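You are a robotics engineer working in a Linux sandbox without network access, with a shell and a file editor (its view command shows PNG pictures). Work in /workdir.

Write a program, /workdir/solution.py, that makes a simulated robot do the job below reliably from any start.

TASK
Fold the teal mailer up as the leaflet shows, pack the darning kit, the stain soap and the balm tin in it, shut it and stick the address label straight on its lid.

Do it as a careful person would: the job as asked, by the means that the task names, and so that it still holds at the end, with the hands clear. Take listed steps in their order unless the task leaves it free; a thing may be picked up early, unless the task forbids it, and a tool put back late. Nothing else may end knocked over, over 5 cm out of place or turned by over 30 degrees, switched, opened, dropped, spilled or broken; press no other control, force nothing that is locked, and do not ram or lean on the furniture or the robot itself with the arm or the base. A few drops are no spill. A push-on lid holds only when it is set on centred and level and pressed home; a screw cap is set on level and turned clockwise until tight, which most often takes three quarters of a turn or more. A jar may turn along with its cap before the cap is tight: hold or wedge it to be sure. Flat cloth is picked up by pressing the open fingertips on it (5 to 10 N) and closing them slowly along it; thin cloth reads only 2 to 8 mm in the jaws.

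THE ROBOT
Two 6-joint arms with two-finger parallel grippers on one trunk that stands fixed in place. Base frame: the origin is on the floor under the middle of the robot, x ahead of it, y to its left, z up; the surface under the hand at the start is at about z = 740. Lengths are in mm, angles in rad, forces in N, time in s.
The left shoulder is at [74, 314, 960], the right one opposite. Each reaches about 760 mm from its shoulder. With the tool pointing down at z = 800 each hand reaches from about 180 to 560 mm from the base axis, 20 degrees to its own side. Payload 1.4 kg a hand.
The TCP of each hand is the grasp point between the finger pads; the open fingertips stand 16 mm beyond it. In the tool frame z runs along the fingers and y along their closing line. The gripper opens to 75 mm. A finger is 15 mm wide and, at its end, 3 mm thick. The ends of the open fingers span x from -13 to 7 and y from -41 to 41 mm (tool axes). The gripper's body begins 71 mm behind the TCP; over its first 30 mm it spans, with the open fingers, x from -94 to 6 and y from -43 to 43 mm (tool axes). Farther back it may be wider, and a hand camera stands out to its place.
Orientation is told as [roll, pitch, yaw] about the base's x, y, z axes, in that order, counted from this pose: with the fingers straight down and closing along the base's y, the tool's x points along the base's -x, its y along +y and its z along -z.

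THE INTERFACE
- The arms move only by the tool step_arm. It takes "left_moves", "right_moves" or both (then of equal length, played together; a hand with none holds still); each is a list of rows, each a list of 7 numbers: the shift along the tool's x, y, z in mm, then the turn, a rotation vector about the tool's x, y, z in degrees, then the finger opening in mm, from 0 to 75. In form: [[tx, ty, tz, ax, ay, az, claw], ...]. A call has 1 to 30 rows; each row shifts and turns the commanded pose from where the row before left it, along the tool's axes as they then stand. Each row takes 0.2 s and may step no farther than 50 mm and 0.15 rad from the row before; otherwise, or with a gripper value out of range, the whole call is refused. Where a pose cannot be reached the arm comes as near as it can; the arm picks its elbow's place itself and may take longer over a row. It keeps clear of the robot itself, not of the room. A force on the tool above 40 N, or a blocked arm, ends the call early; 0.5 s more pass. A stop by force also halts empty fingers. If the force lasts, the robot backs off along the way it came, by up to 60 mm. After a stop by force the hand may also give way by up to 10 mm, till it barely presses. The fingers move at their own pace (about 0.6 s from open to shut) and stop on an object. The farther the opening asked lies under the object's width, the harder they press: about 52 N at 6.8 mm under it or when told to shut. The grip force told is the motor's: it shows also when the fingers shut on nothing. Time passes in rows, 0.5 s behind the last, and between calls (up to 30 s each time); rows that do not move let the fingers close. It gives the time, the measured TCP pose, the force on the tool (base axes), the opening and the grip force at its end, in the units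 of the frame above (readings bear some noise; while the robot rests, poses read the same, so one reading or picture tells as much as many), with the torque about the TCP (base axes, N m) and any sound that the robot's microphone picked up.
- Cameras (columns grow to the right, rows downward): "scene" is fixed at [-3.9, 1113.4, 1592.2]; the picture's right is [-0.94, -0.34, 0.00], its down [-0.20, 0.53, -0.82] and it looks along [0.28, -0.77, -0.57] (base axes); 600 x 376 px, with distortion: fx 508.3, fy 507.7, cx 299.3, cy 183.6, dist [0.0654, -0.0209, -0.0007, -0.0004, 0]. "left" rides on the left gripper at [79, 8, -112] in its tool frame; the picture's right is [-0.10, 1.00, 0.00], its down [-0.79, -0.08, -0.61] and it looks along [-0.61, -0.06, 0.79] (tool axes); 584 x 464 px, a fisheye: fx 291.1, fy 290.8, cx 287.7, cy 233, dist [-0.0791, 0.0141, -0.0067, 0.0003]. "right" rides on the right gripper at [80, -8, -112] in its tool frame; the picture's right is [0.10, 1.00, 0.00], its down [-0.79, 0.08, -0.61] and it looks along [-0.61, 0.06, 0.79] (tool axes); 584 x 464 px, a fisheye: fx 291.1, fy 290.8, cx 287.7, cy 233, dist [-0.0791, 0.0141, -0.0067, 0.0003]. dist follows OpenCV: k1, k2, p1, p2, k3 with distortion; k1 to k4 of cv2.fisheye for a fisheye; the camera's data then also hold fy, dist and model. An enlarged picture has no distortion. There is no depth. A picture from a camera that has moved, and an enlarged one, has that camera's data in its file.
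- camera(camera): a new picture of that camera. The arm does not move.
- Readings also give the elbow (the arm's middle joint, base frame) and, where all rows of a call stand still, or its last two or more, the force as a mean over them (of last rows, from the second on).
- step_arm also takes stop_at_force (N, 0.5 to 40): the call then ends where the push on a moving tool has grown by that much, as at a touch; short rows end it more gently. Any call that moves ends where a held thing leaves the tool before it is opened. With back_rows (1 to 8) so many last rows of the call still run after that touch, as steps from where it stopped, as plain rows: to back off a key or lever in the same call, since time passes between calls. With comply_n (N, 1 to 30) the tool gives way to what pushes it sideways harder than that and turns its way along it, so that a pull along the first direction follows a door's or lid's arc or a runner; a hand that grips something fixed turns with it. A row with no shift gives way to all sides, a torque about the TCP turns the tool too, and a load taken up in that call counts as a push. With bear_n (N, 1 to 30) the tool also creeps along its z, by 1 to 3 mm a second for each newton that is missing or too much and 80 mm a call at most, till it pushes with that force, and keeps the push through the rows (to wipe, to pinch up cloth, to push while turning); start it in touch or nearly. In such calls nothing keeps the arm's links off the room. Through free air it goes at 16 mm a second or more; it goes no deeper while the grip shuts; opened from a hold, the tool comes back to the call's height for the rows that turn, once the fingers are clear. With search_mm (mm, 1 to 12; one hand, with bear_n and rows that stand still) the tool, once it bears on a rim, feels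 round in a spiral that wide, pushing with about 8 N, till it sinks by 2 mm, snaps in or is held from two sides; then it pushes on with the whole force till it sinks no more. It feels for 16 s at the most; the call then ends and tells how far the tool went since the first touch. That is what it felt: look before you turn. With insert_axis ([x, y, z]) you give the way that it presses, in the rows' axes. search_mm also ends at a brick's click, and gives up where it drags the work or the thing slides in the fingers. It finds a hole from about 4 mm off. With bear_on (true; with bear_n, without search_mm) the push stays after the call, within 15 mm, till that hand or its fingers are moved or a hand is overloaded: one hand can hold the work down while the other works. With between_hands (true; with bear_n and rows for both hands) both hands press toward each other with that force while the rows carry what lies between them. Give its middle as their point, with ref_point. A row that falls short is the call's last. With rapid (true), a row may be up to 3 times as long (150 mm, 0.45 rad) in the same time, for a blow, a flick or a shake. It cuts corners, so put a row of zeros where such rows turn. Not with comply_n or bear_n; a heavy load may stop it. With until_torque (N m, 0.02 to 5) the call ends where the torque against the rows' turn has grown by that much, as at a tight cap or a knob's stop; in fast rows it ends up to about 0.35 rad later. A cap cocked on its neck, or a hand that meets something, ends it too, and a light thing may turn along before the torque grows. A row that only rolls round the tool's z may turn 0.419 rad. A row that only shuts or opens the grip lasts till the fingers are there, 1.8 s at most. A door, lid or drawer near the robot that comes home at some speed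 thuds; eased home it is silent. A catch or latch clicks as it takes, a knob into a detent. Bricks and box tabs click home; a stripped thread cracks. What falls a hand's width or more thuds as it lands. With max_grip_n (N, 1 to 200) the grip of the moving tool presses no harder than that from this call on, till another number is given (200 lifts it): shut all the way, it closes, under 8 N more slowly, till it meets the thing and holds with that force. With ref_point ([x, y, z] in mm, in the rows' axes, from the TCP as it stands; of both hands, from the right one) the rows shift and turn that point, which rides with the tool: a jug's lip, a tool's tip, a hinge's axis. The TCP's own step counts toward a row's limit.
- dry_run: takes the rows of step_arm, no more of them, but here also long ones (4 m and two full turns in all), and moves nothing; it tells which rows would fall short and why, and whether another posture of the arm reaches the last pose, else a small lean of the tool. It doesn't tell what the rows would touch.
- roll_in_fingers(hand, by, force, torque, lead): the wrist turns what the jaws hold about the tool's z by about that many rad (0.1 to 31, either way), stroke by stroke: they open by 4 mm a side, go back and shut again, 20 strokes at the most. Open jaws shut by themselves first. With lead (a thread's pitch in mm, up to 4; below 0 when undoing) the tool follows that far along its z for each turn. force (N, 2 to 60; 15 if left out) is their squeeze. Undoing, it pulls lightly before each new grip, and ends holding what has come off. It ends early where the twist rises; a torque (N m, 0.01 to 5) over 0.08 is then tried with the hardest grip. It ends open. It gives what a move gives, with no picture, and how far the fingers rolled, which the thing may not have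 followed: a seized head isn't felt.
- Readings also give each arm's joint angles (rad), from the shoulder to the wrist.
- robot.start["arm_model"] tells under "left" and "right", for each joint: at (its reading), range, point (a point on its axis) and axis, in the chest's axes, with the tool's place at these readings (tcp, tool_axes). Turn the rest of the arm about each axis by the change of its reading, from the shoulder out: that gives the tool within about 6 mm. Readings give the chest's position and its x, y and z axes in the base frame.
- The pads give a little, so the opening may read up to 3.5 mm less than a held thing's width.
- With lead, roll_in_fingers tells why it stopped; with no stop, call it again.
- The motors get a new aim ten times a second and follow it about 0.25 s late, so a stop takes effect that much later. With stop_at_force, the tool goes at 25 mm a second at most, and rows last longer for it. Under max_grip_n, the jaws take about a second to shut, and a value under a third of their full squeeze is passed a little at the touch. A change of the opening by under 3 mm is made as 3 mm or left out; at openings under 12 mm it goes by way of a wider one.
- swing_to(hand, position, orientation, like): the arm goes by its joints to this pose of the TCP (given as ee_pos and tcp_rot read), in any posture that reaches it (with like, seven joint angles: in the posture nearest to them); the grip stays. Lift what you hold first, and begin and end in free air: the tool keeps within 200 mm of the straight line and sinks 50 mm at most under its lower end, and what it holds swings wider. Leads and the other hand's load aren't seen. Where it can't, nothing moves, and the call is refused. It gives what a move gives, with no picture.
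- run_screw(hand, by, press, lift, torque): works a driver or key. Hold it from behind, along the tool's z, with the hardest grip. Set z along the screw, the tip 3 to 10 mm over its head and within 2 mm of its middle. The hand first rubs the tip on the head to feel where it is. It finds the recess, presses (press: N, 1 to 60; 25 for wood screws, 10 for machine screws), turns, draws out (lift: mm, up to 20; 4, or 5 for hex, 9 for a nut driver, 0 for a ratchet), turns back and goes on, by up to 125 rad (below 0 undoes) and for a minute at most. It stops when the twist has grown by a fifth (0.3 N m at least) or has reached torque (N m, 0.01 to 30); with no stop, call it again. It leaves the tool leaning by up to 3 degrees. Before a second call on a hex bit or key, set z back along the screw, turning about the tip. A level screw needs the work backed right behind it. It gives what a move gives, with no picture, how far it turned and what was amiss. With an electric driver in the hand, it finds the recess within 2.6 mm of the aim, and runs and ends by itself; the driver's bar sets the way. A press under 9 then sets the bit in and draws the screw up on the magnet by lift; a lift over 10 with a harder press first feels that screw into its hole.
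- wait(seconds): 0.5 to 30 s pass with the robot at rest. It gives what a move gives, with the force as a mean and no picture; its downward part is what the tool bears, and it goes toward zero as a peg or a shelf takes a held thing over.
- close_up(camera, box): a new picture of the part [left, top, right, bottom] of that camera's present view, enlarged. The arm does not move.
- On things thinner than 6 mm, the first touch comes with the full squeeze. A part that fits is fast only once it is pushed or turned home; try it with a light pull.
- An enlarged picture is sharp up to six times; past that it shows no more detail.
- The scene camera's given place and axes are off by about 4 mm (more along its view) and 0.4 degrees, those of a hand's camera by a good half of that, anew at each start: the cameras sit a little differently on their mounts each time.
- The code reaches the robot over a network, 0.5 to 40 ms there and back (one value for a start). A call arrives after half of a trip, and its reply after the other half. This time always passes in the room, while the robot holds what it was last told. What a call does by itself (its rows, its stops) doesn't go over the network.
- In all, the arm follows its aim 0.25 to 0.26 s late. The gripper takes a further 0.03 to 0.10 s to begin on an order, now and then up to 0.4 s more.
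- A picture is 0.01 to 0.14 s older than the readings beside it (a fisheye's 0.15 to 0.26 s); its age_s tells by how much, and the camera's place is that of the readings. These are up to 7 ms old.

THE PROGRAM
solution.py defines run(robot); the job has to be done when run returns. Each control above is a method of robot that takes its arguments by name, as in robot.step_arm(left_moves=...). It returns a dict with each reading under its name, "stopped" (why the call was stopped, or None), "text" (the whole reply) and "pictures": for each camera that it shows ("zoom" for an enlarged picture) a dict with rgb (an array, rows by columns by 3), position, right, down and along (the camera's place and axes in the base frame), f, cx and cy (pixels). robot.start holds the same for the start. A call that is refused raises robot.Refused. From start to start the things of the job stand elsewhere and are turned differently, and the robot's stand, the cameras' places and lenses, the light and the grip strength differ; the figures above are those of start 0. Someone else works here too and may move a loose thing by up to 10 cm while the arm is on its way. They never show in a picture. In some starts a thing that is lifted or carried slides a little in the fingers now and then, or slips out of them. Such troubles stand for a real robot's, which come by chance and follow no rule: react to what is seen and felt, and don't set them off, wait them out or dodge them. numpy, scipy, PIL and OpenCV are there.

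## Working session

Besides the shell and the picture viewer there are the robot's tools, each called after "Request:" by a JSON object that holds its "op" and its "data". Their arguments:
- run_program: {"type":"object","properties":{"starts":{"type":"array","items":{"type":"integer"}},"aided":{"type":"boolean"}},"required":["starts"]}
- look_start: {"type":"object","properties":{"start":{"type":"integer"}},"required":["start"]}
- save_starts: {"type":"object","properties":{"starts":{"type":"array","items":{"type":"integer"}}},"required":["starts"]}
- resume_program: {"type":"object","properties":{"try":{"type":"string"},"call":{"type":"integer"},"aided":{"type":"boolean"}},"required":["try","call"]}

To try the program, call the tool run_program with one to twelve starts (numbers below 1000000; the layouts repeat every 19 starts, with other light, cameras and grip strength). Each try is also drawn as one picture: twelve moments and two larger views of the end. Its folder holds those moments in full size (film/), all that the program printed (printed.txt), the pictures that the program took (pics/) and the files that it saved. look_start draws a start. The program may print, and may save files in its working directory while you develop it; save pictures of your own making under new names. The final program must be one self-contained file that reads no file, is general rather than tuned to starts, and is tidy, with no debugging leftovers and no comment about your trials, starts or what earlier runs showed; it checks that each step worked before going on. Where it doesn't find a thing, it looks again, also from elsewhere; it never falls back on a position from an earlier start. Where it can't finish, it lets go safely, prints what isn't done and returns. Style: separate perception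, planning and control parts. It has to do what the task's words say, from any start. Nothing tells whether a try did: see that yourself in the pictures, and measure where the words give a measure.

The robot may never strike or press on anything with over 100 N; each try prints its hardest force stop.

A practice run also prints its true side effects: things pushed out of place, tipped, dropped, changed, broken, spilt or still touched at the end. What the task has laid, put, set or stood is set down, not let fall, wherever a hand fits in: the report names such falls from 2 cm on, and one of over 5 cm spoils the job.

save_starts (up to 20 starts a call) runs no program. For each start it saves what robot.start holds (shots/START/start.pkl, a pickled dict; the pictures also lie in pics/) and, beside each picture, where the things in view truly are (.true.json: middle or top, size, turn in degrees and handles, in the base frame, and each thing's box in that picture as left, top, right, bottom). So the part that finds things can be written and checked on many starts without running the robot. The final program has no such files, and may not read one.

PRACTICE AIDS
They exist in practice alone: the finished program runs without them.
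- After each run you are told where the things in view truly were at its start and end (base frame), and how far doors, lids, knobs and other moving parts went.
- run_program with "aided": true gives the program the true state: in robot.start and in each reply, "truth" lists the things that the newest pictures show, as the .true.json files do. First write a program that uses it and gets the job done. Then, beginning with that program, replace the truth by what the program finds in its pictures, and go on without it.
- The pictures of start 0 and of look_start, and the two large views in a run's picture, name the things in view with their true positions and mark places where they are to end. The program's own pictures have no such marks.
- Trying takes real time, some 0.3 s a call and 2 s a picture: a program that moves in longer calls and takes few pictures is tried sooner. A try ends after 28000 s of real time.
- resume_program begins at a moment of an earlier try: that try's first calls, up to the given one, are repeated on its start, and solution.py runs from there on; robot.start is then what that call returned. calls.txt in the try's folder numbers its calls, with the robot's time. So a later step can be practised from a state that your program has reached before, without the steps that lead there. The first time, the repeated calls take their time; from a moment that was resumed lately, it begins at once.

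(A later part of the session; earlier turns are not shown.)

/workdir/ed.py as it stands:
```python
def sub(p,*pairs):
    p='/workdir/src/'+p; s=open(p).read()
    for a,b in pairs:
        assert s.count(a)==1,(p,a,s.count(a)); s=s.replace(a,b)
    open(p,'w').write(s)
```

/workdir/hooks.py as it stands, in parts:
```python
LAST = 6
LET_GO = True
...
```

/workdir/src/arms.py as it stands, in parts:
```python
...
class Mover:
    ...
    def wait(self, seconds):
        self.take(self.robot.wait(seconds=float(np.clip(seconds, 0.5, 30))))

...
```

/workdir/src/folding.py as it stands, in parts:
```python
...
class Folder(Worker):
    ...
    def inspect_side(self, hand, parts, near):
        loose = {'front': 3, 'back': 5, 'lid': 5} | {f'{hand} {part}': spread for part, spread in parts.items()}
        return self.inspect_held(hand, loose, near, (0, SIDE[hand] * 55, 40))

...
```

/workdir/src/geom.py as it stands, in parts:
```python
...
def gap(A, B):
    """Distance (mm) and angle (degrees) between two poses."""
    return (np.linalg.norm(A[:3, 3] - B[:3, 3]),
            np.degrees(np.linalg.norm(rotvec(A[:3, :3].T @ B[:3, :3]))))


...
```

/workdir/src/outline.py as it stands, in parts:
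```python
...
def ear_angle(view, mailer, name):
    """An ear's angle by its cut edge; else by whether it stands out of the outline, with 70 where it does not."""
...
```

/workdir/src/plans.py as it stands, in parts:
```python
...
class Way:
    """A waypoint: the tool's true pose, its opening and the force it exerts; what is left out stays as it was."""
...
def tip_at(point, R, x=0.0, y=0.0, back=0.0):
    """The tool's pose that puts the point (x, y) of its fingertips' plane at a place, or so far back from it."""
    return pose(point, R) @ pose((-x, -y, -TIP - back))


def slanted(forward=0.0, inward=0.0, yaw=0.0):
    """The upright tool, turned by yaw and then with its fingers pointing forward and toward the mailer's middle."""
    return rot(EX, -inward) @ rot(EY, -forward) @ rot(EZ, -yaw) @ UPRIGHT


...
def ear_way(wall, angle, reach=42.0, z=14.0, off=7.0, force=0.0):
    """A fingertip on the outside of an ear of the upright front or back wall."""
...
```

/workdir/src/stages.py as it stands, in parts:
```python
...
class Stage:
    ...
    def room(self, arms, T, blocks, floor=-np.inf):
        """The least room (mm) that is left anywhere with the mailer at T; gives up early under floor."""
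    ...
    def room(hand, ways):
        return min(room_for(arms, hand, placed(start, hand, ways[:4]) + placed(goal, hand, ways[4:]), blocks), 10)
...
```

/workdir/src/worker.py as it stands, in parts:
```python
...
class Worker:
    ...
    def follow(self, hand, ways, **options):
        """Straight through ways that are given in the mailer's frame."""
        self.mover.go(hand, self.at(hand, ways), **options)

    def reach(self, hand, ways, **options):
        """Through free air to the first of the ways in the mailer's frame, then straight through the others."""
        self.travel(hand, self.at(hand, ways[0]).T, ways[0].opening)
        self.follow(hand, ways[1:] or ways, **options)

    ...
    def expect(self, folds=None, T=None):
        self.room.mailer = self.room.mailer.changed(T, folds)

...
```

```bash
cd /workdir && sed -n 1,330p src/folding.py
```

```text
import numpy as np
from worker import *


class Folder(Worker):
    """Folds the flat blank up into an open box. Each crease is taken far beyond square, since it springs back."""
    LEEWAY = 15.0

    def drag_blank(self):
        arms = self.mover.arms
        for attempt in range(4):
            self.inspect('left', near=scoop_ways()[0], target=(80, 40, 0))
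            here, goal = self.room.mailer.T, self.places['scoop']
            if attempt or best_drag(arms, here, goal, self.room.fixed())[0] < 2:
                goal = place_for_scoop(arms, self.room.fixed(), here)
            room = STAGES['scoop'].room(arms, here, self.room.fixed())
            near_enough = attempt > 0 or np.hypot(*gap(here, goal)) < 20
            if np.allclose(here, goal, atol=0.01) or near_enough and room > 8 - 5 * attempt:
                return
            ways = best_drag(arms, here, goal, self.room.fixed())[1]
            self.approach({h: ways[h][0] for h in SIDE})
            self.mover.move({h: self.at(h, ways[h][1]) for h in SIDE}, rest=1)
            self.mover.move({h: self.at(h, ways[h][2:4]) for h in SIDE}, speed=40)
            self.mover.move({h: placed(goal, h, ways[h][4]) for h in SIDE}, speed=60, turn=15, rest=2)
            self.mover.move({h: placed(goal, h, ways[h][5:]) for h in SIDE})
            self.expect(T=goal)
        raise Trouble('the blank cannot be drawn into reach')

    def scoop(self):
        """Gets a finger of the left hand under the lid's wing."""
        scoop, stop = scoop_ways(), backstop_ways()
        self.approach({'left': scoop[0], 'right': stop[0]})
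        self.mover.move({'left': self.at('left', scoop[1]), 'right': self.at('right', stop[1])}, rest=1)
        self.mover.move({'left': self.at('left', scoop[2:4]), 'right': self.at('right', stop[2:4])}, speed=50, rest=2)
        for way in scoop[4:]:
            self.follow('left', way, speed=50)
        self.follow('right', stop[4:])

    def grip_lid(self):
        """Raises the lid with the back wall, and pinches it with the left hand."""
        loose = {'back': 10, 'lid': 4, 'left wing': 6}
        for attempt in range(5):
            start = max(self.fold('back') - 8, 10)
            if start > 10:
                self.reach('left', [raise_lid_way(start, 70), raise_lid_way(start)])
            else:
                self.scoop()
            pin = max((pin_base_ways(x) for x in (0, 7, 14, 21)),
                      key=lambda ways: min(room_for(self.mover.arms, 'right', self.at('right', ways), []), 10))
            self.inspect('right', loose, pin[0], TIPPED, (60, 0, 0))
            self.expect(T=levelled(self.room.mailer.T))
            self.reach('right', pin, speed=70, rest=1)
            rise = [raise_lid_way(a) for a in (10, 20, 35, 50, 65, 80) if a >= start]
            self.follow('left', rise + [lid_way(78, 7, opening=30)])
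            self.follow('left', lid_way(82, 8), rest=3)
            held = 1.2 < self.mover['left'].width < 4.5
            if not held:
                self.back_off('left', 50, 90)
            self.follow('right', [Way(push=NO_PUSH), pin[0]])
            self.expect({'back': 80 if held else 20, 'lid': 7 * held, 'left wing': 0})
            self.rest('right')
            if held:
                return
            self.inspect('left', loose | {'back': 25}, scoop_ways()[0], target=(80, 40, 0))
        raise Trouble('the lid cannot be raised')

    def crease_back_wall(self):
        """The left hand lays the lid over the base, and the right one presses the back wall down."""
        goal, right = self.places['back'], self.mover['right']
        over = (self.at('left', [lid_way(62, 4)])
                + placed(self.places['upright'] @ pose((8, 0, 0)), 'left', [lid_way(62, 4)])
                + placed(self.places['upright'], 'left', [lid_way(85, 8), lid_way(106, 8)])
                + placed(goal, 'left', [lid_way(114, 8), lid_way(126, 9), lid_way(141, 9), Way(push=(0, 0, -3))]))
        self.mover.go('left', over, speed=60, turn=20, rest=2)
        self.expect({'back': 138, 'lid': 8}, goal)
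        self.inspect('right', {'back': 4, 'lid': 5}, press_back_way(138, 50))
        mailer = self.room.mailer
        grip = inv(mailer.T @ panel_pose('lid', mailer.folds)) @ self.mover['left'].pose
        self.reach('right', [press_back_way(138, 50), press_back_way(138, 6)], rest=1)
        for angle, force in ((141, 8), (146, 16), (150, 22), (154, 24), (156, 27), (157, 30)):
            self.mover.move({'right': self.at('right', press_back_way(angle, force=force)),
                             'left': self.at('left', lid_way(angle, min(4, 155 - angle), grip, push=(0, 0, -2)))},
                            speed=50, rest=3)
            if force >= 24:
                self.mover.wait(12)
                if apply(right.pose, (0, 0, TIP))[2] < mailer.T[2, 3] + 18:
                    break
        self.follow('right', [press_back_way(146), press_back_way(138, 10), press_back_way(138, 50)])
        self.rest('right')
        self.follow('left', lid_way(125, 5, grip), speed=80, turn=25)
        self.mover.go('left', placed(self.places['front'], 'left', lid_way(102, 2)), speed=80, turn=25)
        self.expect({'back': 100, 'lid': 0, 'left back ear': -44, 'right back ear': -44}, self.places['front'])

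    def raise_front_wall(self):
        """The left hand rocks the mailer by its lid, so that the right one can pinch the front wall and bend it up."""
        goal = self.places['front']
        self.mover.go('left', placed(goal, 'left', [lid_way(92), lid_way(80, tilt=10), lid_way(74, tilt=26)]),
                      speed=80, turn=20, rest=2)
        self.expect({'back': 82, 'lid': -8}, goal @ rocked(22))
        for attempt in range(3):
            self.inspect('right', {'back': 10, 'lid': 10, 'left back ear': 12, 'right back ear': 12},
                         front_way(0, 28, 75, 90), TIPPED, (-30, 0, 20))
            tilt = np.degrees(np.arcsin(-self.room.mailer.T[2, 0]))
            self.reach('right', [front_way(0, 50 - tilt, 75, back) for back in (80, 0)], rest=1)
            if self.pinch('right', 1.2, 8):
                break
            self.back_off('right', 75, 80)
        else:
            raise Trouble('the front wall cannot be gripped')
        level, steps = levelled(self.room.mailer.T @ inv(rocked(tilt))), ((16, 40), (7, 65), (0, 90))
        bend = [placed(level @ rocked(t), 'right', front_way(a)) for t, a in steps]
        lower = placed(goal, 'left', [lid_way(88 - t / 2, tilt=t) for t, _ in steps] + [Way()])
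        self.mover.move({'right': bend + [Way(push=(0, 0, -8))], 'left': lower}, turn=25, rest=2)
        if self.mover['right'].width < 1.2:
            raise Trouble('the front wall has slipped')
        self.mover.go('left', placed(goal, 'left', wing_back_ways()[:3]), speed=80, rest=3)
        self.mover.go('left', placed(goal, 'left', wing_back_ways()[3:]))
        self.expect({'front': 88, 'back': 88, 'lid': 0}, level)
        self.rest('left')
        self.follow('right', front_way(FRONT_HELD, push=(0, 0, -8)), turn=20)
        self.carry('right', 'left')

    def has_slid(self, hand):
        return gap(self.mover[hand].pose, self.mover[hand].aim)[0] > 18

    def carry(self, hand, stage, force=14.0):
        """Slides the mailer to its place for a stage, and holds it down there."""
        goal, arm, self.stage = self.places[stage], self.mover[hand], stage
        held = arm.aim
        if self.has_slid(hand):
            held = pose(arm.pose[:3, 3], exp_rot(rotvec(arm.pose[:3, :3] @ held[:3, :3].T) * EZ) @ held[:3, :3])
        there = goal @ inv(levelled(self.room.mailer.T)) @ held
        self.mover.go(hand, [Way(held, push=(0, 0, -2)), there], speed=60, turn=20)
        self.mover.press(hand, force)
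        self.expect(T=goal)

    def inspect_held(self, hand, loose, near, target):
        """Looks at the mailer that the other hand holds; that hand brings it back where it is off its place."""
        holder = OTHER[hand]
        fit = self.inspect(hand, loose, near, target=target)
        if not self.has_slid(holder) and gap(self.room.mailer.T, self.places[self.stage])[0] < self.LEEWAY:
            return fit
        self.rest(hand)
        self.carry(holder, self.stage, -self.mover[holder].push[2])
        return self.inspect(hand, loose, near, target=target)

    def inspect_side(self, hand, parts, near):
        loose = {'front': 3, 'back': 5, 'lid': 5} | {f'{hand} {part}': spread for part, spread in parts.items()}
        return self.inspect_held(hand, loose, near, (0, SIDE[hand] * 55, 40))

    def fold_ears(self, hand):
        self.inspect_side(hand, {'back ear': 12}, ear_ways('front')[0][0])
        for wall in ('front', 'back'):
            name, (approach, fold, away) = f'{hand} {wall} ear', ear_ways(wall)
            for attempt in range(3):
                self.reach(hand, approach, rest=1)
                self.follow(hand, fold, speed=70, rest=2)
                self.mover.wait(8)
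                self.follow(hand, away, speed=100)
                self.expect({name: 82})
                view = self.inspect_side(hand, {f'{wall} ear': 25}, away[-1]).views[-1]
                self.expect({name: ear_angle(view, self.room.mailer, name)})
                if self.fold(name) > 78 - 10 * attempt:
                    break
            else:
                raise Trouble(f'the {name} does not stay folded')

    def raise_flap(self, hand):
        """The holding hand tips the mailer, so that this one gets under the side flap and breaks its crease."""
        holder, name = OTHER[hand], f'{hand} outer'
        under, (up, away) = under_flap_ways(hand), raise_flap_ways()
        for attempt in range(3):
            held = self.mover.state(holder)
            tipped = self.at(holder, Way(tipped_for(hand))).T @ inv(self.room.mailer.T) @ held.T
            self.reach(hand, under[:2])
            self.mover.go(holder, [Way(push=NO_PUSH), tipped], turn=15, rest=2)
            self.follow(hand, under[2:], speed=80, rest=1)
            self.mover.go(holder, [held.T, held], turn=15, rest=1)
            self.follow(hand, up, speed=70, rest=2)
            self.follow(hand, away, speed=110)
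            self.expect({name: 40})
            self.inspect_side(hand, {'outer': 20, 'top': 4, 'inner': 4}, roll_ways()[0])
            if self.fold(name) > 22:
                return
        raise Trouble(f'the {hand} side wall cannot be raised')

    def squeeze_wall(self, hand):
        """Shuts the jaws on the double wall, lower down where it does not close."""
        arm = self.mover[hand]
        self.follow(hand, wall_way(32, 0, y=96.5), rest=3)
        for attempt in range(6):
            if arm.width < 10:
                break
            self.follow(hand, [Way(opening=min(arm.width + 7, 75)), wall_way(15, y=97.5)], rest=1)
            self.pinch(hand, 0, 10)
        if not 6 < arm.width < 10:
            raise Trouble(f'the {hand} wall does not close')

    def roll_wall(self, hand):
        """Rolls the flap over the ears and squeezes it into a double wall."""
        self.mover.clicks = 0
        self.reach(hand, roll_ways(self.fold(f'{hand} outer') - 8), speed=70, rest=2)
        self.squeeze_wall(hand)
        self.mover.wait(4)
        self.expect(side_done(hand))

    def seat_tabs(self, hand, T):
        """Slides an eased grip down the closed wall, till it has drawn both tabs into their slots."""
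        arm = self.mover[hand]
        for attempt, grip in enumerate((12, 8, 15, 6, 10)):
            if self.mover.clicks >= 2:
                return
            if attempt:
                self.mover.go(hand, [Way(arm.pose, push=NO_PUSH), Way(opening=18)], rest=1, max_grip_n=200)
                self.mover.go(hand, placed(T, hand, wall_way(32)))
                self.squeeze_wall(hand)
            low = max(apply(inv(T) @ arm.pose, (0, 0, TIP))[2] - 10, 14)
            self.mover.go(hand, Way(opening=0), rest=3, max_grip_n=grip)
            self.mover.go(hand, placed(T, hand, wall_way(low, push=(0, 0, -15))), speed=30, rest=2)

    def lock_wall(self, hand):
        """Seats the inner wall's tabs, and presses the wall's top home."""
        arm, T = self.mover[hand], self.room.mailer.T
        T = T @ pose((0, apply(inv(T) @ arm.pose, (0, 0, 10))[1] - SIDE[hand] * 99.5, 0))
        self.seat_tabs(hand, T)
        self.mover.go(hand, [Way(arm.pose, push=NO_PUSH), Way(opening=30)], rest=1, max_grip_n=200)
        self.mover.go(hand, placed(T, hand, [wall_way(92), wall_top_way(90), wall_top_way(79)]), rest=1)
        for force in (3, 10, 20):
            self.mover.go(hand, placed(T, hand, wall_top_way(70, force)), speed=40, rest=2)
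        self.mover.go(hand, placed(T, hand, [Way(push=NO_PUSH), wall_top_way(100)]))
        if not self.mover.clicks:
            raise Trouble(f'the tabs of the {hand} wall do not click in')

    def hold_wall(self):
        """The left hand takes the box by its left wall."""
        for attempt in range(3):
            self.inspect('left', {'back': 3, 'lid': 5}, wall_hold_way(100))
            self.approach({'left': wall_hold_way(100, 40)})
            self.follow('left', wall_hold_way(), rest=1)
            if self.pinch('left', 6, 11):
                return
            self.follow('left', [Way(opening=40), wall_hold_way(100)])
        raise Trouble('the left wall cannot be gripped')

    def change_hands(self):
        self.hold_wall()
        self.back_off('right', 40, 80)
        self.rest('right')
        self.carry('left', 'right')
```

```bash
cd /workdir && sed -n 1,215p src/plans.py; sed -n 120,200p src/outline.py; sed -n 105,135p src/stages.py
```

```text
import numpy as np
from geom import *
from mailer import *
from things import *


class Way:
    """A waypoint: the tool's true pose, its opening and the force it exerts; what is left out stays as it was."""

    def __init__(self, T=None, opening=None, push=None):
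        self.T, self.opening, self.push = T, opening, None if push is None else np.array(push, float)

    def after(self, last):
        return Way(last.T if self.T is None else self.T, last.opening if self.opening is None else self.opening,
                   last.push if self.push is None else self.push)

    def toward(self, other, share):
        return Way(blend(self.T, other.T, share), self.opening + share * (other.opening - self.opening),
                   self.push + share * (other.push - self.push))


# Ways are laid out in the mailer's frame for a hand that works on its left side; placed() mirrors them for the right.
UPRIGHT = tool_axes(-EZ, -EX)
NO_PUSH = (0, 0, 0)


def placed(T, hand, ways):
    """Ways in the base frame, from ways in the frame T."""
    if isinstance(ways, Way):
        return placed(T, hand, [ways])[0]
    S = np.diag([1.0, SIDE[hand], 1, 1])
    return [Way(None if w.T is None else T @ S @ w.T @ S, w.opening,
                None if w.push is None else T[:3, :3] @ S[:3, :3] @ w.push) for w in ways]


def tip_at(point, R, x=0.0, y=0.0, back=0.0):
    """The tool's pose that puts the point (x, y) of its fingertips' plane at a place, or so far back from it."""
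    return pose(point, R) @ pose((-x, -y, -TIP - back))


def slanted(forward=0.0, inward=0.0, yaw=0.0):
    """The upright tool, turned by yaw and then with its fingers pointing forward and toward the mailer's middle."""
    return rot(EX, -inward) @ rot(EY, -forward) @ rot(EZ, -yaw) @ UPRIGHT


def on_panel(name, folds, x, y, under=0.0):
    """A point of the flat blank after folding; under is its distance from the card's middle on the outer side."""
    return apply(panel_pose(name, folds), (x, y, CARD / 2 - under))


def drag_ways(turn=30.0, notch=False):
    """A fingertip goes down into the corner before the back ear or the notch behind it, drags there, and leaves."""
    R = tool_axes((0.1 if notch else 0.3, -0.05, -1), (-cosd(turn), sind(turn), 0))
    if notch:
        points = ((146, 154, 60), (146, 154, 15), (146, 154, -6), (142, 128, -6), (143, 125, -6),
                  (140, 146, 0), (142, 154, 50))
    else:
        points = (84, 172, 60), (84, 172, 15), (84, 172, -6), (70, 163, -6), (62, 162, -6), (80, 170, 0), (90, 172, 50)
    return [Way(tip_at(p, R), 0) for p in points]


def scoop_ways():
    """The outer finger pushes the wing's edge up by friction, turns its flat side under it and slides in."""
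    def way(y, z, tilt, twist=0, yaw=10):
        R = rot(EZ, -yaw) @ rot(EX, -tilt) @ rot(EY, -twist) @ UPRIGHT
        return Way(tip_at((203, 150 + y, z), R, -6, 37.5), 75)
    return [way(18, 45, 12), way(13, 8, 12), way(13, -12, 12), way(-16, -10, 12),
            way(-16, 19, 12), way(-16, 19, 12, 32), way(-16, 19, 56, 32), way(-32, 12, 58, 10, -12)]


def backstop_ways():
    """A fingertip at the other wing's edge, which keeps the blank from sliding while it is scooped."""
    return [Way(tip_at((203, 150 + y, z), slanted(22, 5), 7, -3), 0)
            for y, z in ((18, 45), (13, 8), (13, -8), (-14, -6), (13, 5), (13, 45))]


def pin_base_ways(x=0.0):
    """A fingertip holds the base down, x behind its middle."""
    R = tool_axes((0.12, -0.05, -1), (0.24 - x / 130, 0.97, 0))
    return [Way(tip_at((x, 58, z), R), 0, (0, 0, -force)) for z, force in ((45, 0), (12, 0), (2, 0), (2, 18))]


def raise_lid_way(angle, back=0.0):
    """The outer finger under the lid, with lid and back wall at an angle."""
    turn, slope = np.interp(angle, (30, 90), (-12, 28)), np.interp(angle, (0, 70, 100), (32, 10, 0))
    y, depth = (np.interp(angle, (10, 20), pair) for pair in ((115, 76), (32, 14)))
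    R = rot(EZ, -turn) @ rot(EX, slope - 90) @ UPRIGHT
    point = (np.interp(angle, (10, 60), (197, 194)), y, -1.5 - depth * np.tan(np.radians(slope)))
    return Way(panel_pose('back', {'back': angle}) @ tip_at(point, R, 0, 17.5, back), 35)


LID_GRIP = tip_at((194, 76, 0), rot(EZ, -33) @ rot(EX, -90) @ UPRIGHT)


def lid_way(back, lid=0.0, grip=LID_GRIP, tilt=0.0, opening=0.0, push=NO_PUSH):
    """The lid pinched from the side; tilt rocks the mailer backward, so that its front comes off the table."""
    return Way(rocked(tilt) @ panel_pose('lid', {'back': back, 'lid': lid}) @ grip, opening, push)


def rocked(tilt):
    return hinge((112, 0, 0), EY, tilt)


def press_back_way(angle, under=0.0, force=0.0):
    """A fingertip on the outside of the back wall, which leans in over the base."""
    R = tool_axes((0.05, -0.21, -1), (-0.82, 0.57, 0))
    return Way(tip_at(on_panel('back', {'back': angle}, 120, 40, under + 1.5), R), 0, (-0.25 * force, 0, -force))


FRONT_HELD = 91.5


def front_way(angle, slope=0.0, opening=0.0, back=0.0, push=NO_PUSH):
    """The front wall pinched near one end."""
    R = rot(EY, slope) @ tool_axes((cosd(30), -sind(30), 0), EY)
    return Way(panel_pose('front', {'front': angle}) @ tip_at((-94, 66, CARD / 2), R, back=back), opening, push)


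def ear_way(wall, angle, reach=42.0, z=14.0, off=7.0, force=0.0):
    """A fingertip on the outside of an ear of the upright front or back wall."""
    if wall == 'front':
        s, R = -1, tool_axes((0.176, -0.839, -1), (-0.94, 0.342, 0))
    else:
        yaw, forward, inward = (np.interp(angle, (35, 90, 110, 130, 150, 165), values) for values in (
            (0, 42, 52, 54, 60, 72), (15, 21, 24, 38, 48, 48), (52, 46, 48, 52, 50, 43)))
        s, R = 1, rot(EY, -forward) @ slanted(0, inward, -yaw)
    point = (s * (64 - reach * sind(angle) + off * cosd(angle)), 100 + reach * cosd(angle) + off * sind(angle), z)
    return Way(tip_at(point, R), 0, (-s * force * cosd(angle), -force * sind(angle), 0))


def ear_ways(wall):
    """The ways to an ear, through its fold and away again; the finger lifts the back ear, lest it drag on the base."""
    if wall == 'front':
        approach = [ear_way(wall, -45, 90, 90), ear_way(wall, -45, 75, 30), ear_way(wall, -45, 54)]
        fold = [ear_way(wall, a) for a in (-10, 20, 50, 75, 100, 125, 145, 165)]
    else:
        round_it = [Way(tip_at(p, slanted(15, 52)), 0)
                    for p in ((60, 230, 60), (136, 186, 28), (132, 126, 17), (98, 129, 17), (74, 136, 16))]
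        approach = round_it[:3]
        fold = round_it[3:] + [ear_way(wall, a, reach, z, force=force) for a, reach, z, force in (
            (15, 40, 15, 3), (35, 42, 16, 5), (50, 43, 17, 5), (75, 43, 18, 5), (100, 42, 17, 4), (125, 42, 15, 3),
            (145, 42, 14, 2), (162, 42, 14, 2))]
    away = [ear_way(wall, a) for a in (135, 110, 85)] + [ear_way(wall, 70, off=15), ear_way(wall, 70, 60, 70, 70)]
    return approach, fold, away


def flap_point(outer, inner, reach, under):
    """A point on the outside of the inner wall; inner is the sum of the two creases on the wall's top."""
    folds = {'left outer': outer, 'left top': inner / 2, 'left inner': inner / 2}
    return on_panel('left inner', folds, 0, 178 + reach, under + 1.5)


def flap_push(angle, force):
    return 0, -force * sind(angle), force * cosd(angle)


def under_flap_ways(hand):
    """The outer finger goes under the side flap, while the other hand tips the mailer."""
    R, (x, low) = rot(EZ, 15) @ slanted(10, 52), ((-28, 12) if hand == 'left' else (-10, 33))
    return [Way(tip_at(p, R, 0, 37.5), 75) for p in ((x, 270, 100), (x, 262, low), (x, 225, low), (-14, 198, 33))]


def raise_flap_ways():
    """The ways that break the outer wall's crease, and those that lead away."""
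    def way(outer, tilt, x, reach, forward, force):
        R = rot(EY, -forward) @ slanted(0, tilt)
        return Way(tip_at(flap_point(outer, 0, reach, 2) + (x, 0, 0), R, 0, 37.5), 75, flap_push(outer, force))
    return ([way(22, 55, -12, 27, 10, 2), way(36, 55, -14, 25, 12, 3), way(55, 44, -22, 30, 24, 2),
             way(72, 32, -25, 35, 24, 2), way(92, 24, -25, 35, 24, 2)],
            [way(70, 35, -25, 40, 24, 0), way(45, 48, -25, 45, 24, 0), way(36, 50, -25, 110, 10, 0)])


def roll_ways(outer=34.0):
    """The inner finger rolls the flap over the ears, till the jaws straddle the double wall."""
    def way(outer, inner, tilt, opening, force, reach, under=3, forward=22):
        point = flap_point(outer, inner, reach, under) + (-20, 0, 0)
        return Way(tip_at(point, slanted(forward, tilt), 0, -opening / 2), opening, flap_push(outer + inner, force))
    return [way(outer, 0, 42, 0, 0, 95, forward=15), way(outer + 2, 0, 42, 0, 0, 42, forward=15),
            way(55, 0, 36, 20, 2, 42, forward=20), way(75, 0, 25, 50, 2, 38), way(92, 0, 15, 75, 2, 32),
            way(92, 30, 8, 75, 4, 31), way(92, 65, 0, 75, 6, 33), way(92, 100, -7, 75, 6, 37, 1),
            way(91, 130, -7, 66, 4, 46, 0), way(90, 156, -3, 36, 2, 48, 0)]


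def wall_way(z, opening=None, push=NO_PUSH, x=-20.0, y=99.5, forward=22.0):
    """The jaws over the double side wall."""
    return Way(tip_at((x, y, z), slanted(forward)), opening, push)


def wall_top_way(z, force=0.0):
    """A fingertip across the inner edge of the double wall's top."""
    return Way(tip_at((-5, 95.5, z), slanted(22, 8, -55)), 0, (0, 0, -force))


def wall_hold_way(z=35.0, opening=None):
    return wall_way(z, opening, x=-22, forward=27)


def tuck_twist_way(lid, tuck, lean, opening=10.0, back=0.0):
    """The tuck flap between the fingers, whose tips lie at its crease."""
    point = on_panel('tuck', {'back': 90, 'lid': lid, 'tuck': tuck}, 257, 30)
    return Way(tip_at(point, rot(EY, -lean) @ rot(EX, -30) @ tool_axes(-EZ, EY), back=back), opening)


def tuck_twist_ways():
    way = tuck_twist_way
    return ([way(0, 0, 10, 40, 70), way(0, 0, 10, 40), way(0, 0, 8, 14)],
            [way(-3, 20, 28), way(-6, 50, 54), way(-10, 75, 75), way(-12, 95, 93)],
            [way(-5, 70, 68), way(0, 50, 52, 30), way(0, 50, 52, 30, 85)])


def wing_twist_way(angle, lead=0.0, opening=10.0, back=0.0):
    """The wing between the fingers, whose tips lie at its crease."""
    T, pitch = panel_pose('left wing', {'back': 90, 'left wing': angle}), np.interp(angle, (0, 70), (30, 17))
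    R = T[:3, :3] @ rot(EX, lead) @ tool_axes((-sind(pitch), -cosd(pitch), 0), -EX)
    return Way(tip_at(apply(T, (198.5, 102, CARD / 2)), R, back=back), opening)
            outline = Silhouette(view, poses)
            if len(outline.uv) < 3:
                continue
            offset, found = outline.edges(int(max(3, reach * np.median(outline.scale))))
            P, m, panel, scale = (a[found] for a in (outline.points, outline.across, outline.panel, outline.scale))
            J = [m, np.radians(np.cross(P - mailer.T[:3, 3], m))]
            for name in self.loose:
                T, (_, point, axis, _) = poses[list(PANELS).index(name)], PANELS[name]
                J.append(np.radians(np.cross(P - apply(T, point), m) @ (T[:3, :3] @ axis)) * CARRIED[name][panel])
            rows.append(np.column_stack(J))
            errors.append(offset[found] / scale)
            weights.append(1 / (4 + 2 / scale ** 2 + 0.5 * reach ** 2 * (reach > 4)))
        J, error, weight = np.vstack(rows), np.concatenate(errors), np.concatenate(weights)
        step = np.zeros(len(self.change))
        for _ in range(4):
            w = weight / (1 + ((error - J @ step) / (0.4 * reach)) ** 2)
            self.information = (J.T * w) @ J + np.diag(self.spread ** -2.0)
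            step = np.linalg.solve(self.information, (J.T * w) @ error - self.change / self.spread ** 2)
        self.change += step


def fit_mailer(views, guess, spread, fold_spread):
    """The best fit; where the guess itself does not lead to a good one, others round it are tried."""
    random = np.random.default_rng(0)
    best = Fit(views, guess, spread, fold_spread)
    for attempt in range(24):
        if best.support > 0.9 - 0.006 * attempt:
            break
        start = best.spread * random.normal(size=len(best.spread))
        start[6:] *= attempt % 2
        fit = Fit(views, guess, spread, fold_spread, start, 45.0 if attempt < 4 else 25.0)
        if fit.hits.sum() - fit.misses.sum() > best.hits.sum() - best.misses.sum():
            best = fit
    return best


def fold_by_edge(view, mailer, name, angles, corners=slice(2, 6)):
    """A fold's angle, from where the panel's brown cut edge stands out against the teal; None where it does not."""
    outline = PANELS[name][3][corners]
    edge = np.vstack([np.linspace(a, b, 14) for a, b in zip(outline, outline[1:])])[4:-4]
    redness = view.red / (view.rgb[..., 1] + 12.0)

    def contrast(angle):
        T = mailer.T @ panel_pose(name, mailer.folds | {name: angle})
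        before, on, behind = (sample(redness, view.project(apply(T, edge + d * EZ))) for d in (-6, 0, 6))
        return np.clip(on - np.maximum(before, behind), -0.1, 0.25).mean()

    best = max(angles, key=contrast)
    return best if contrast(best) > 0.02 else None


def ear_angle(view, mailer, name):
    """An ear's angle by its cut edge; else by whether it stands out of the outline, with 70 where it does not."""
    def agreement(angle):
        hit, miss = Silhouette(view, mailer.changed(folds={name: angle}).poses()).verdict()
        return hit.sum() - miss.sum() + 4 * (angle > 0)

    angle = fold_by_edge(view, mailer, name, range(-45, 116, 2))
    return max((70, -5, -20, -35), key=agreement) if angle is None else angle
def flat(*groups):
    return [way for group in groups for way in group]


def scoop_scenes(pin):
    raising = [raise_lid_way(a) for a in (10, 35, 65, 80)] + [lid_way(82, 8)]
    return (({}, {'right': backstop_ways()[3:4], 'left': scoop_ways()}),
            ({}, {'right': pin_base_ways(pin)[3:], 'left': raising}))


def side_scenes(hand, hold, folds):
    """The scenes in which a hand folds the ears and rolls the wall on its side, while the other one holds."""
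    other = OTHER[hand]
    ears = flat(*ear_ways('front')[:2], *ear_ways('back')[:2])[::2]
    wall = flat(under_flap_ways(hand), *raise_flap_ways(), roll_ways()[::2],
                [wall_way(15, 20), wall_way(92), wall_top_way(70, 20)])
    return [(folds, {other: [hold], hand: ears}), (folds, {other: [hold], hand: wall}),
            (folds, {other: [Way(tipped_for(hand) @ hold.T)]})]


def tipped_for(hand):
    """How the holding hand tips the mailer to lift this hand's flap, in the holding hand's mirrored frame."""
    return pose((8, 0, 46)) if hand == 'left' else hinge((0, 104.5, 0), EX, -12)


def holding(way, force):
    return Way(way.T, way.opening, (0, 0, -force))


def make_stages():
    wing_in, wing_twist, wing_out = wing_twist_ways()
```

```bash
cd /workdir && cat > /tmp/e1.py <<'EOF'
from ed import sub
sub('plans.py',
('''def ear_ways(wall):
    """The ways to an ear, through its fold and away again; the finger lifts the back ear, lest it drag on the base."""
''','''def ear_ways(wall, deep=False):
    """The ways to an ear, through its fold and away again. The finger lifts the back ear, lest it drag on the base;
    it goes either low under that ear's end, which keeps the ear from jamming, or deep behind it."""
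'''),
('''        round_it = [Way(tip_at(p, slanted(15, 52)), 0)
                    for p in ((60, 230, 60), (136, 186, 28), (132, 126, 17), (98, 129, 17), (74, 136, 16))]
        approach = round_it[:3]
        fold = round_it[3:] + [ear_way(wall, a, reach, z, force=force) for a, reach, z, force in (
            (15, 40, 15, 3), (35, 42, 16, 5), (50, 43, 17, 5), (75, 43, 18, 5), (100, 42, 17, 4), (125, 42, 15, 3),
            (145, 42, 14, 2), (162, 42, 14, 2))]
''','''        if deep:
            points = (60, 230, 60), (136, 186, 28), (132, 126, 17), (98, 129, 17), (74, 136, 16)
            lift = (15, 40, 15, 3), (35, 42, 16, 5), (50, 43, 17, 5)
        else:
            points = (60, 230, 60), (138, 190, 25), (135, 135, 12), (100, 138, 12), (72, 143, 12)
            lift = (15, 44, 12, 3), (35, 44, 15, 5), (50, 44, 17, 5)
        round_it = [Way(tip_at(p, slanted(15, 52)), 0) for p in points]
        sweep = (75, 43, 18, 5), (100, 42, 17, 4), (125, 42, 15, 3), (145, 42, 14, 2), (162, 42, 14, 2)
        approach = round_it[:3]
        fold = round_it[3:] + [ear_way(wall, a, reach, z, force=force) for a, reach, z, force in lift + sweep]
'''))
sub('folding.py',
('''            name, (approach, fold, away) = f'{hand} {wall} ear', ear_ways(wall)
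            for attempt in range(3):
                self.reach(hand, approach, rest=1)
                self.follow(hand, fold, speed=70, rest=2)
                self.mover.wait(8)
                self.follow(hand, away, speed=100)
                self.expect({name: 82})
                view = self.inspect_side(hand, {f'{wall} ear': 25}, away[-1]).views[-1]
                self.expect({name: ear_angle(view, self.room.mailer, name)})
                if self.fold(name) > 78 - 10 * attempt:
                    break
''','''            name = f'{hand} {wall} ear'
            for attempt in range(5):
                approach, fold, away = ear_ways(wall, deep=(hand == 'right') != attempt % 2)
                self.reach(hand, approach, rest=1)
                self.follow(hand, fold, speed=70, rest=2)
                jammed = gap(self.mover[hand].pose, self.mover[hand].aim)[0] > 26
                self.mover.wait(1 if jammed else 8)
                self.follow(hand, away, speed=100)
                self.expect({name: 10 if jammed else 82})
                view = self.inspect_side(hand, {f'{wall} ear': 25}, away[-1]).views[-1]
                self.expect({name: ear_angle(view, self.room.mailer, name)})
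                if not jammed and self.fold(name) > max(78 - 10 * attempt, 58):
                    break
'''))
sub('stages.py', ("*ear_ways('back')[:2])[::2]", "*ear_ways('back', hand == 'right')[:2])[::2]"))
EOF
PYTHONPATH=/workdir python3 /tmp/e1.py && rm /tmp/x.py && python3 build.py dev && ls; cat logs.sh; cat v.sh; ls runs* 2>/dev/null | tail -30
```

```text
2895 lines
build.py
check.py
dev.py
ed.py
exp
fit0.py
fit2.py
hooks.py
last.sh
lay.py
lk.py
log.txt
logs.sh
offline.py
old
pics
probe.py
runs
shots
show.py
sm.py
solution.py
src
start0
t.py
tile.py
tplace.py
tsolid.py
v
v.sh
verbose.txt
#!/bin/bash
# logs.sh N [grep pattern]: logs of the newest N runs
cd /workdir; for d in $(ls -d runs/*/ | sort -V | tail -${1:-1}); do echo "#### $d"; grep -E "${2:-.}" $d/log.txt | cut -c1-${3:-250}; done
#!/bin/bash
# v.sh K from-pattern lines: compact verbose logs
cd /workdir; for d in $(ls -d runs/*/ | sort -V | tail -${1:-1}); do echo "#### $d"; sed -n "/${2:-.}/,\$p" $d/log.txt | grep -v 'held thing' | sed -E 's/ [0-9]+,-?[0-9]+,-?[0-9]+ t0//; s/ (lfe|lbe|rfe|rbe)(89|90)//g; s/ lw-[0-9]+//; s/ 14<inspect.*//; s/ _move.*<_run_code.*//; s/ +/ /g' | cut -c1-${4:-150} | head -${3:-30}; done
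128_start55
128_start56
129_start26
130_start100
130_start101
130_start102
130_start103
130_start104
130_start105
131_start106
131_start107
131_start108
131_start109
131_start110
131_start111
131_start112
132_start109
133_start109
134_start109
135_start109
136_start46
137_start46
138_start113
138_start114
138_start115
138_start116
138_start117
138_start118
139_start113
140_start113
```

Request:
{"op": "resume_program", "data": {"try": "139_start113", "call": 138, "aided": true}}

```text
start 113: the program ran to its end; ended at 333 s after 16 calls; force stops 0; side effects: care parcel front is still touched; picture: runs/141_start113/film.png
truly, at the start (base frame, mm): teal mailer middle [269.0, 0.0, 741.0], turned -105.0 degrees; darning kit middle [356.0, 402.0, 748.0], turned 150.0 degrees; teal mailer inside top [273.0, -1.0, 743.0], turned -105.0 degrees; stain soap middle [291.0, 297.0, 748.0], turned 157.0 degrees; balm tin middle [416.0, 283.0, 748.0], turned 138.0 degrees; address label middle [296.0, -418.0, 815.0], turned -76.0 degrees; teal mailer right back ear middle [328.0, -149.0, 741.0], turned to 0.0 degrees (shut 90.0, open 0.0); teal mailer back wall middle [364.0, -25.0, 741.0], turned to -0.0 degrees (shut 90.0, open 0.0); teal mailer right outer wall middle [233.0, -132.0, 741.0], turned to 0.0 degrees (shut 90.0, open 0.0); teal mailer right wall top middle [223.0, -168.0, 741.0], turned to 0.0 degrees (shut 90.0, open 0.0); teal mailer right lid wing middle [426.0, -164.0, 741.0], turned to 0.0 degrees (shut 90.0, open 0.0); teal mailer lid middle [457.0, -51.0, 741.0], turned to -0.0 degrees (shut 90.0, open 0.0); teal mailer right inner wall middle [213.0, -204.0, 741.0], turned to 0.0 degrees (shut 90.0, open 0.0); teal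 mailer right front ear middle [142.0, -98.0, 741.0], turned to -0.0 degrees (shut 90.0, open 0.0); teal mailer front wall middle [175.0, 26.0, 741.0], turned to 0.0 degrees (shut 90.0, open 0.0); teal mailer left wall top middle [315.0, 169.0, 741.0], turned to 0.0 degrees (shut 90.0, open 0.0)
truly, at the end (base frame, mm): teal mailer middle [413.0, 2.0, 742.0], turned -96.0 degrees; darning kit middle [356.0, 402.0, 748.0], turned 150.0 degrees; teal mailer inside top [416.0, 2.0, 743.0], turned -96.0 degrees; stain soap middle [423.0, 529.0, 748.0], turned -147.0 degrees; balm tin middle [468.0, 424.0, 748.0], turned 165.0 degrees; address label middle [296.0, -418.0, 815.0], turned -76.0 degrees; teal mailer right front ear middle [335.0, -119.0, 774.0], turned to 0.9 degrees (shut 90.0, open 0.0); teal mailer front wall middle [348.0, 9.0, 775.0], turned to 88.5 degrees (shut 90.0, open 0.0); teal mailer left inner wall middle [434.0, 212.0, 742.0], turned to 0.0 degrees (shut 90.0, open 0.0); teal mailer left wall top middle [431.0, 176.0, 742.0], turned to 0.1 degrees (shut 90.0, open 0.0); teal mailer right outer wall middle [398.0, -135.0, 742.0], turned to 0.2 degrees (shut 90.0, open 0.0); teal mailer left outer wall middle [427.0, 139.0, 742.0], turned to -0.0 degrees (shut 90.0, open 0.0); teal mailer left front ear middle [387.0, 106.0, 775.0], turned to 88.9 degrees (shut 90.0, open 0.0); teal mailer right wall top middle [394.0, -172.0, 742.0], turned to 0.7 degrees (shut 90.0, open 0.0); teal mailer left lid wing middle [506.0, 110.0, 872.0], turned to -8.0 degrees (shut 90.0, open 0.0); teal mailer left back ear middle [461.0, 95.0, 777.0], turned to 95.6 degrees (shut 90.0, open 0.0)
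truly, parts that move: teal mailer right back ear turns from 90 (shut) to 0 (open) degrees: 0 at the start, -32.4 to 0 on the way, -32.4 at the end; teal mailer back wall turns from 90 (shut) to 0 (open) degrees: -0 at the start, -0 to 90.7 on the way, 83.7 at the end; teal mailer right outer wall turns from 90 (shut) to 0 (open) degrees: 0 at the start, 0 to 0.2 on the way, 0.2 at the end; teal mailer right wall top turns from 90 (shut) to 0 (open) degrees: 0 at the start, 0 to 0.7 on the way, 0.7 at the end; teal mailer right lid wing turns from 90 (shut) to 0 (open) degrees: 0 at the start, 0 to 0.2 on the way, 0.2 at the end; teal mailer lid turns from 90 (shut) to 0 (open) degrees: -0 at the start, -0.5 to -0 on the way, -0.5 at the end; teal mailer right inner wall turns from 90 (shut) to 0 (open) degrees: 0 at the start, 0 to 0.6 on the way, 0.6 at the end; teal mailer right front ear turns from 90 (shut) to 0 (open) degrees: -0 at the start, -0 to 1 on the way, 0.9 at the end
```

```bash
cd /workdir && ./v.sh 1 "== step" 40 200
```

```text
#### runs/141_start113/
```

```bash
cd /workdir && ./v.sh 1 "." 40 200; ls runs/141_start113
```

```text
#### runs/141_start113/
== 6 fold_ears('left',) call 138 t=287 TRUE F89 B91 rbe-32
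 fit1 c140 v1 sup 0.97 n307 err [-0.6 -0.9 -0.5] 0 F88~3/89 B92~1/91 L-2~1/? lbe-36~2/? 15<inspect:2053<inspect_held:2274<in
 @2291 c142 l tip[-110. 131. 14.] lag[-2. -1. 1.] a0 w0.0 F89 B91 rbe-32
 @2292 c143 l tip[-38. 67. 11.] lag[11. 7. -2.] a2 w0.0 F88 B91 lfe151 lbe-35
 @2295 c145 l tip[-35. 185. 65.] lag[-1. -0. -4.] a1 w0.0 F88 lbe-35
 fit2 c147 v1 sup 0.97 n315 err [0.9 1.2 0.4] 1 F87~3/88 B91~1/91 L-1~1/? lfe82~25/89 15<inspect:2053<inspect_held:2274<in
 edge left front ear 93 88.9
 @2291 c149 l tip[133. 138. 11.] lag[-1. 1. -0.] a0 w0.0 F88 B91 lbe-35
 @2292 c150 l tip[50. 65. 17.] lag[6. 2. 4.] a1 w0.0 F88 B84 lbe161
 @2295 c152 l tip[ 27. 187. 64.] lag[-3. -1. -6.] a1 w0.0 F88 lbe96
 fit3 c154 v1 sup 0.95 n291 err [ 0.3 1.3 -0.6] 1 F84~1/88 B85~1/? L-2~1/? lbe82~25/96 15<inspect:2053<inspect_held:2274<in
 edge left back ear 97 95.6
== END call 153 t=333 cpu 1 TRUE F88 lbe96
calls.txt
film
film.png
log.txt
look140.pkl
look147.pkl
look154.pkl
pics
printed.txt
solution.py
state06.pkl
state07.pkl
```

```bash
cd /workdir && cat > /tmp/e2.py <<'EOF'
from ed import sub
sub('folding.py',
('''                jammed = gap(self.mover[hand].pose, self.mover[hand].aim)[0] > 26
''','''                jammed = gap(self.mover[hand].pose, self.mover[hand].aim)[0] > 24 + 3 * attempt
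'''))
EOF
PYTHONPATH=/workdir python3 /tmp/e2.py && sed -i 's/^LAST = 6/LAST = 20/' hooks.py && : > verbose.txt && python3 build.py && awk 'length>120' solution.py | wc -l && cp solution.py /tmp/final_v4.py && mkdir -p /tmp/failed && cat check.py && (mv runs/138_start113 /tmp/failed/ ; python3 check.py 138; mv /tmp/failed/138_start113 runs/)
```

```text
2816 lines
0
import sys,glob,cv2,numpy as np,os
from tile import tile
def teal(im):
    h=cv2.cvtColor(im,cv2.COLOR_BGR2HSV); return (h[...,0]>75)&(h[...,0]<105)&(h[...,1]>110)
def yellow(im):
    h=cv2.cvtColor(im,cv2.COLOR_BGR2HSV); return (h[...,0]>18)&(h[...,0]<36)&(h[...,1]>150)&(h[...,2]>70)
def crop(im,text):
    m=cv2.morphologyEx(teal(im).astype(np.uint8),cv2.MORPH_CLOSE,np.ones((15,15)))
    n,l,st,c=cv2.connectedComponentsWithStats(m); k=1+np.argmax(st[1:,4]); x,y,w,h=st[k,:4]; s=int(max(w,h)*0.58)
    big=cv2.copyMakeBorder(im,s,s,s,s,cv2.BORDER_CONSTANT); cx,cy=x+w//2+s,y+h//2+s
    out=cv2.resize(big[cy-s:cy+s,cx-s:cx+s],(240,240),interpolation=cv2.INTER_AREA); cv2.putText(out,text,(3,14),0,0.5,(0,0,255),2); return out
A,B=[],[]
for d in sum((sorted(glob.glob(f'/workdir/runs/{r}_*')) for r in sys.argv[1:]),[]):
    fs=sorted(glob.glob(d+'/pics/*_left.png')); name=d.split('start')[-1]
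    best=None
    for f in fs[len(fs)//2:]:
        im=cv2.imread(f); t=cv2.morphologyEx(teal(im).astype(np.uint8),cv2.MORPH_CLOSE,np.ones((61,61)))
        if (yellow(im)&(t>0)).sum()>500: 
            best=f
            nxt=[g for g in sorted(glob.glob(d+'/pics/*.png')) if g>f][:3]
            if any('right' in g for g in nxt): break
    A.append(crop(cv2.imread(best or fs[-1]),name+' '+os.path.basename(best or 'none')[:3])); B.append(crop(cv2.imread(fs[-1]),name))
ims=[]
for i in range(0,len(A),6):
    pad=[np.zeros((240,240,3),np.uint8)]*(6-len(A[i:i+6])); ims+=A[i:i+6]+pad+B[i:i+6]+pad
tile(ims,'/tmp/check.png',6,240)
```

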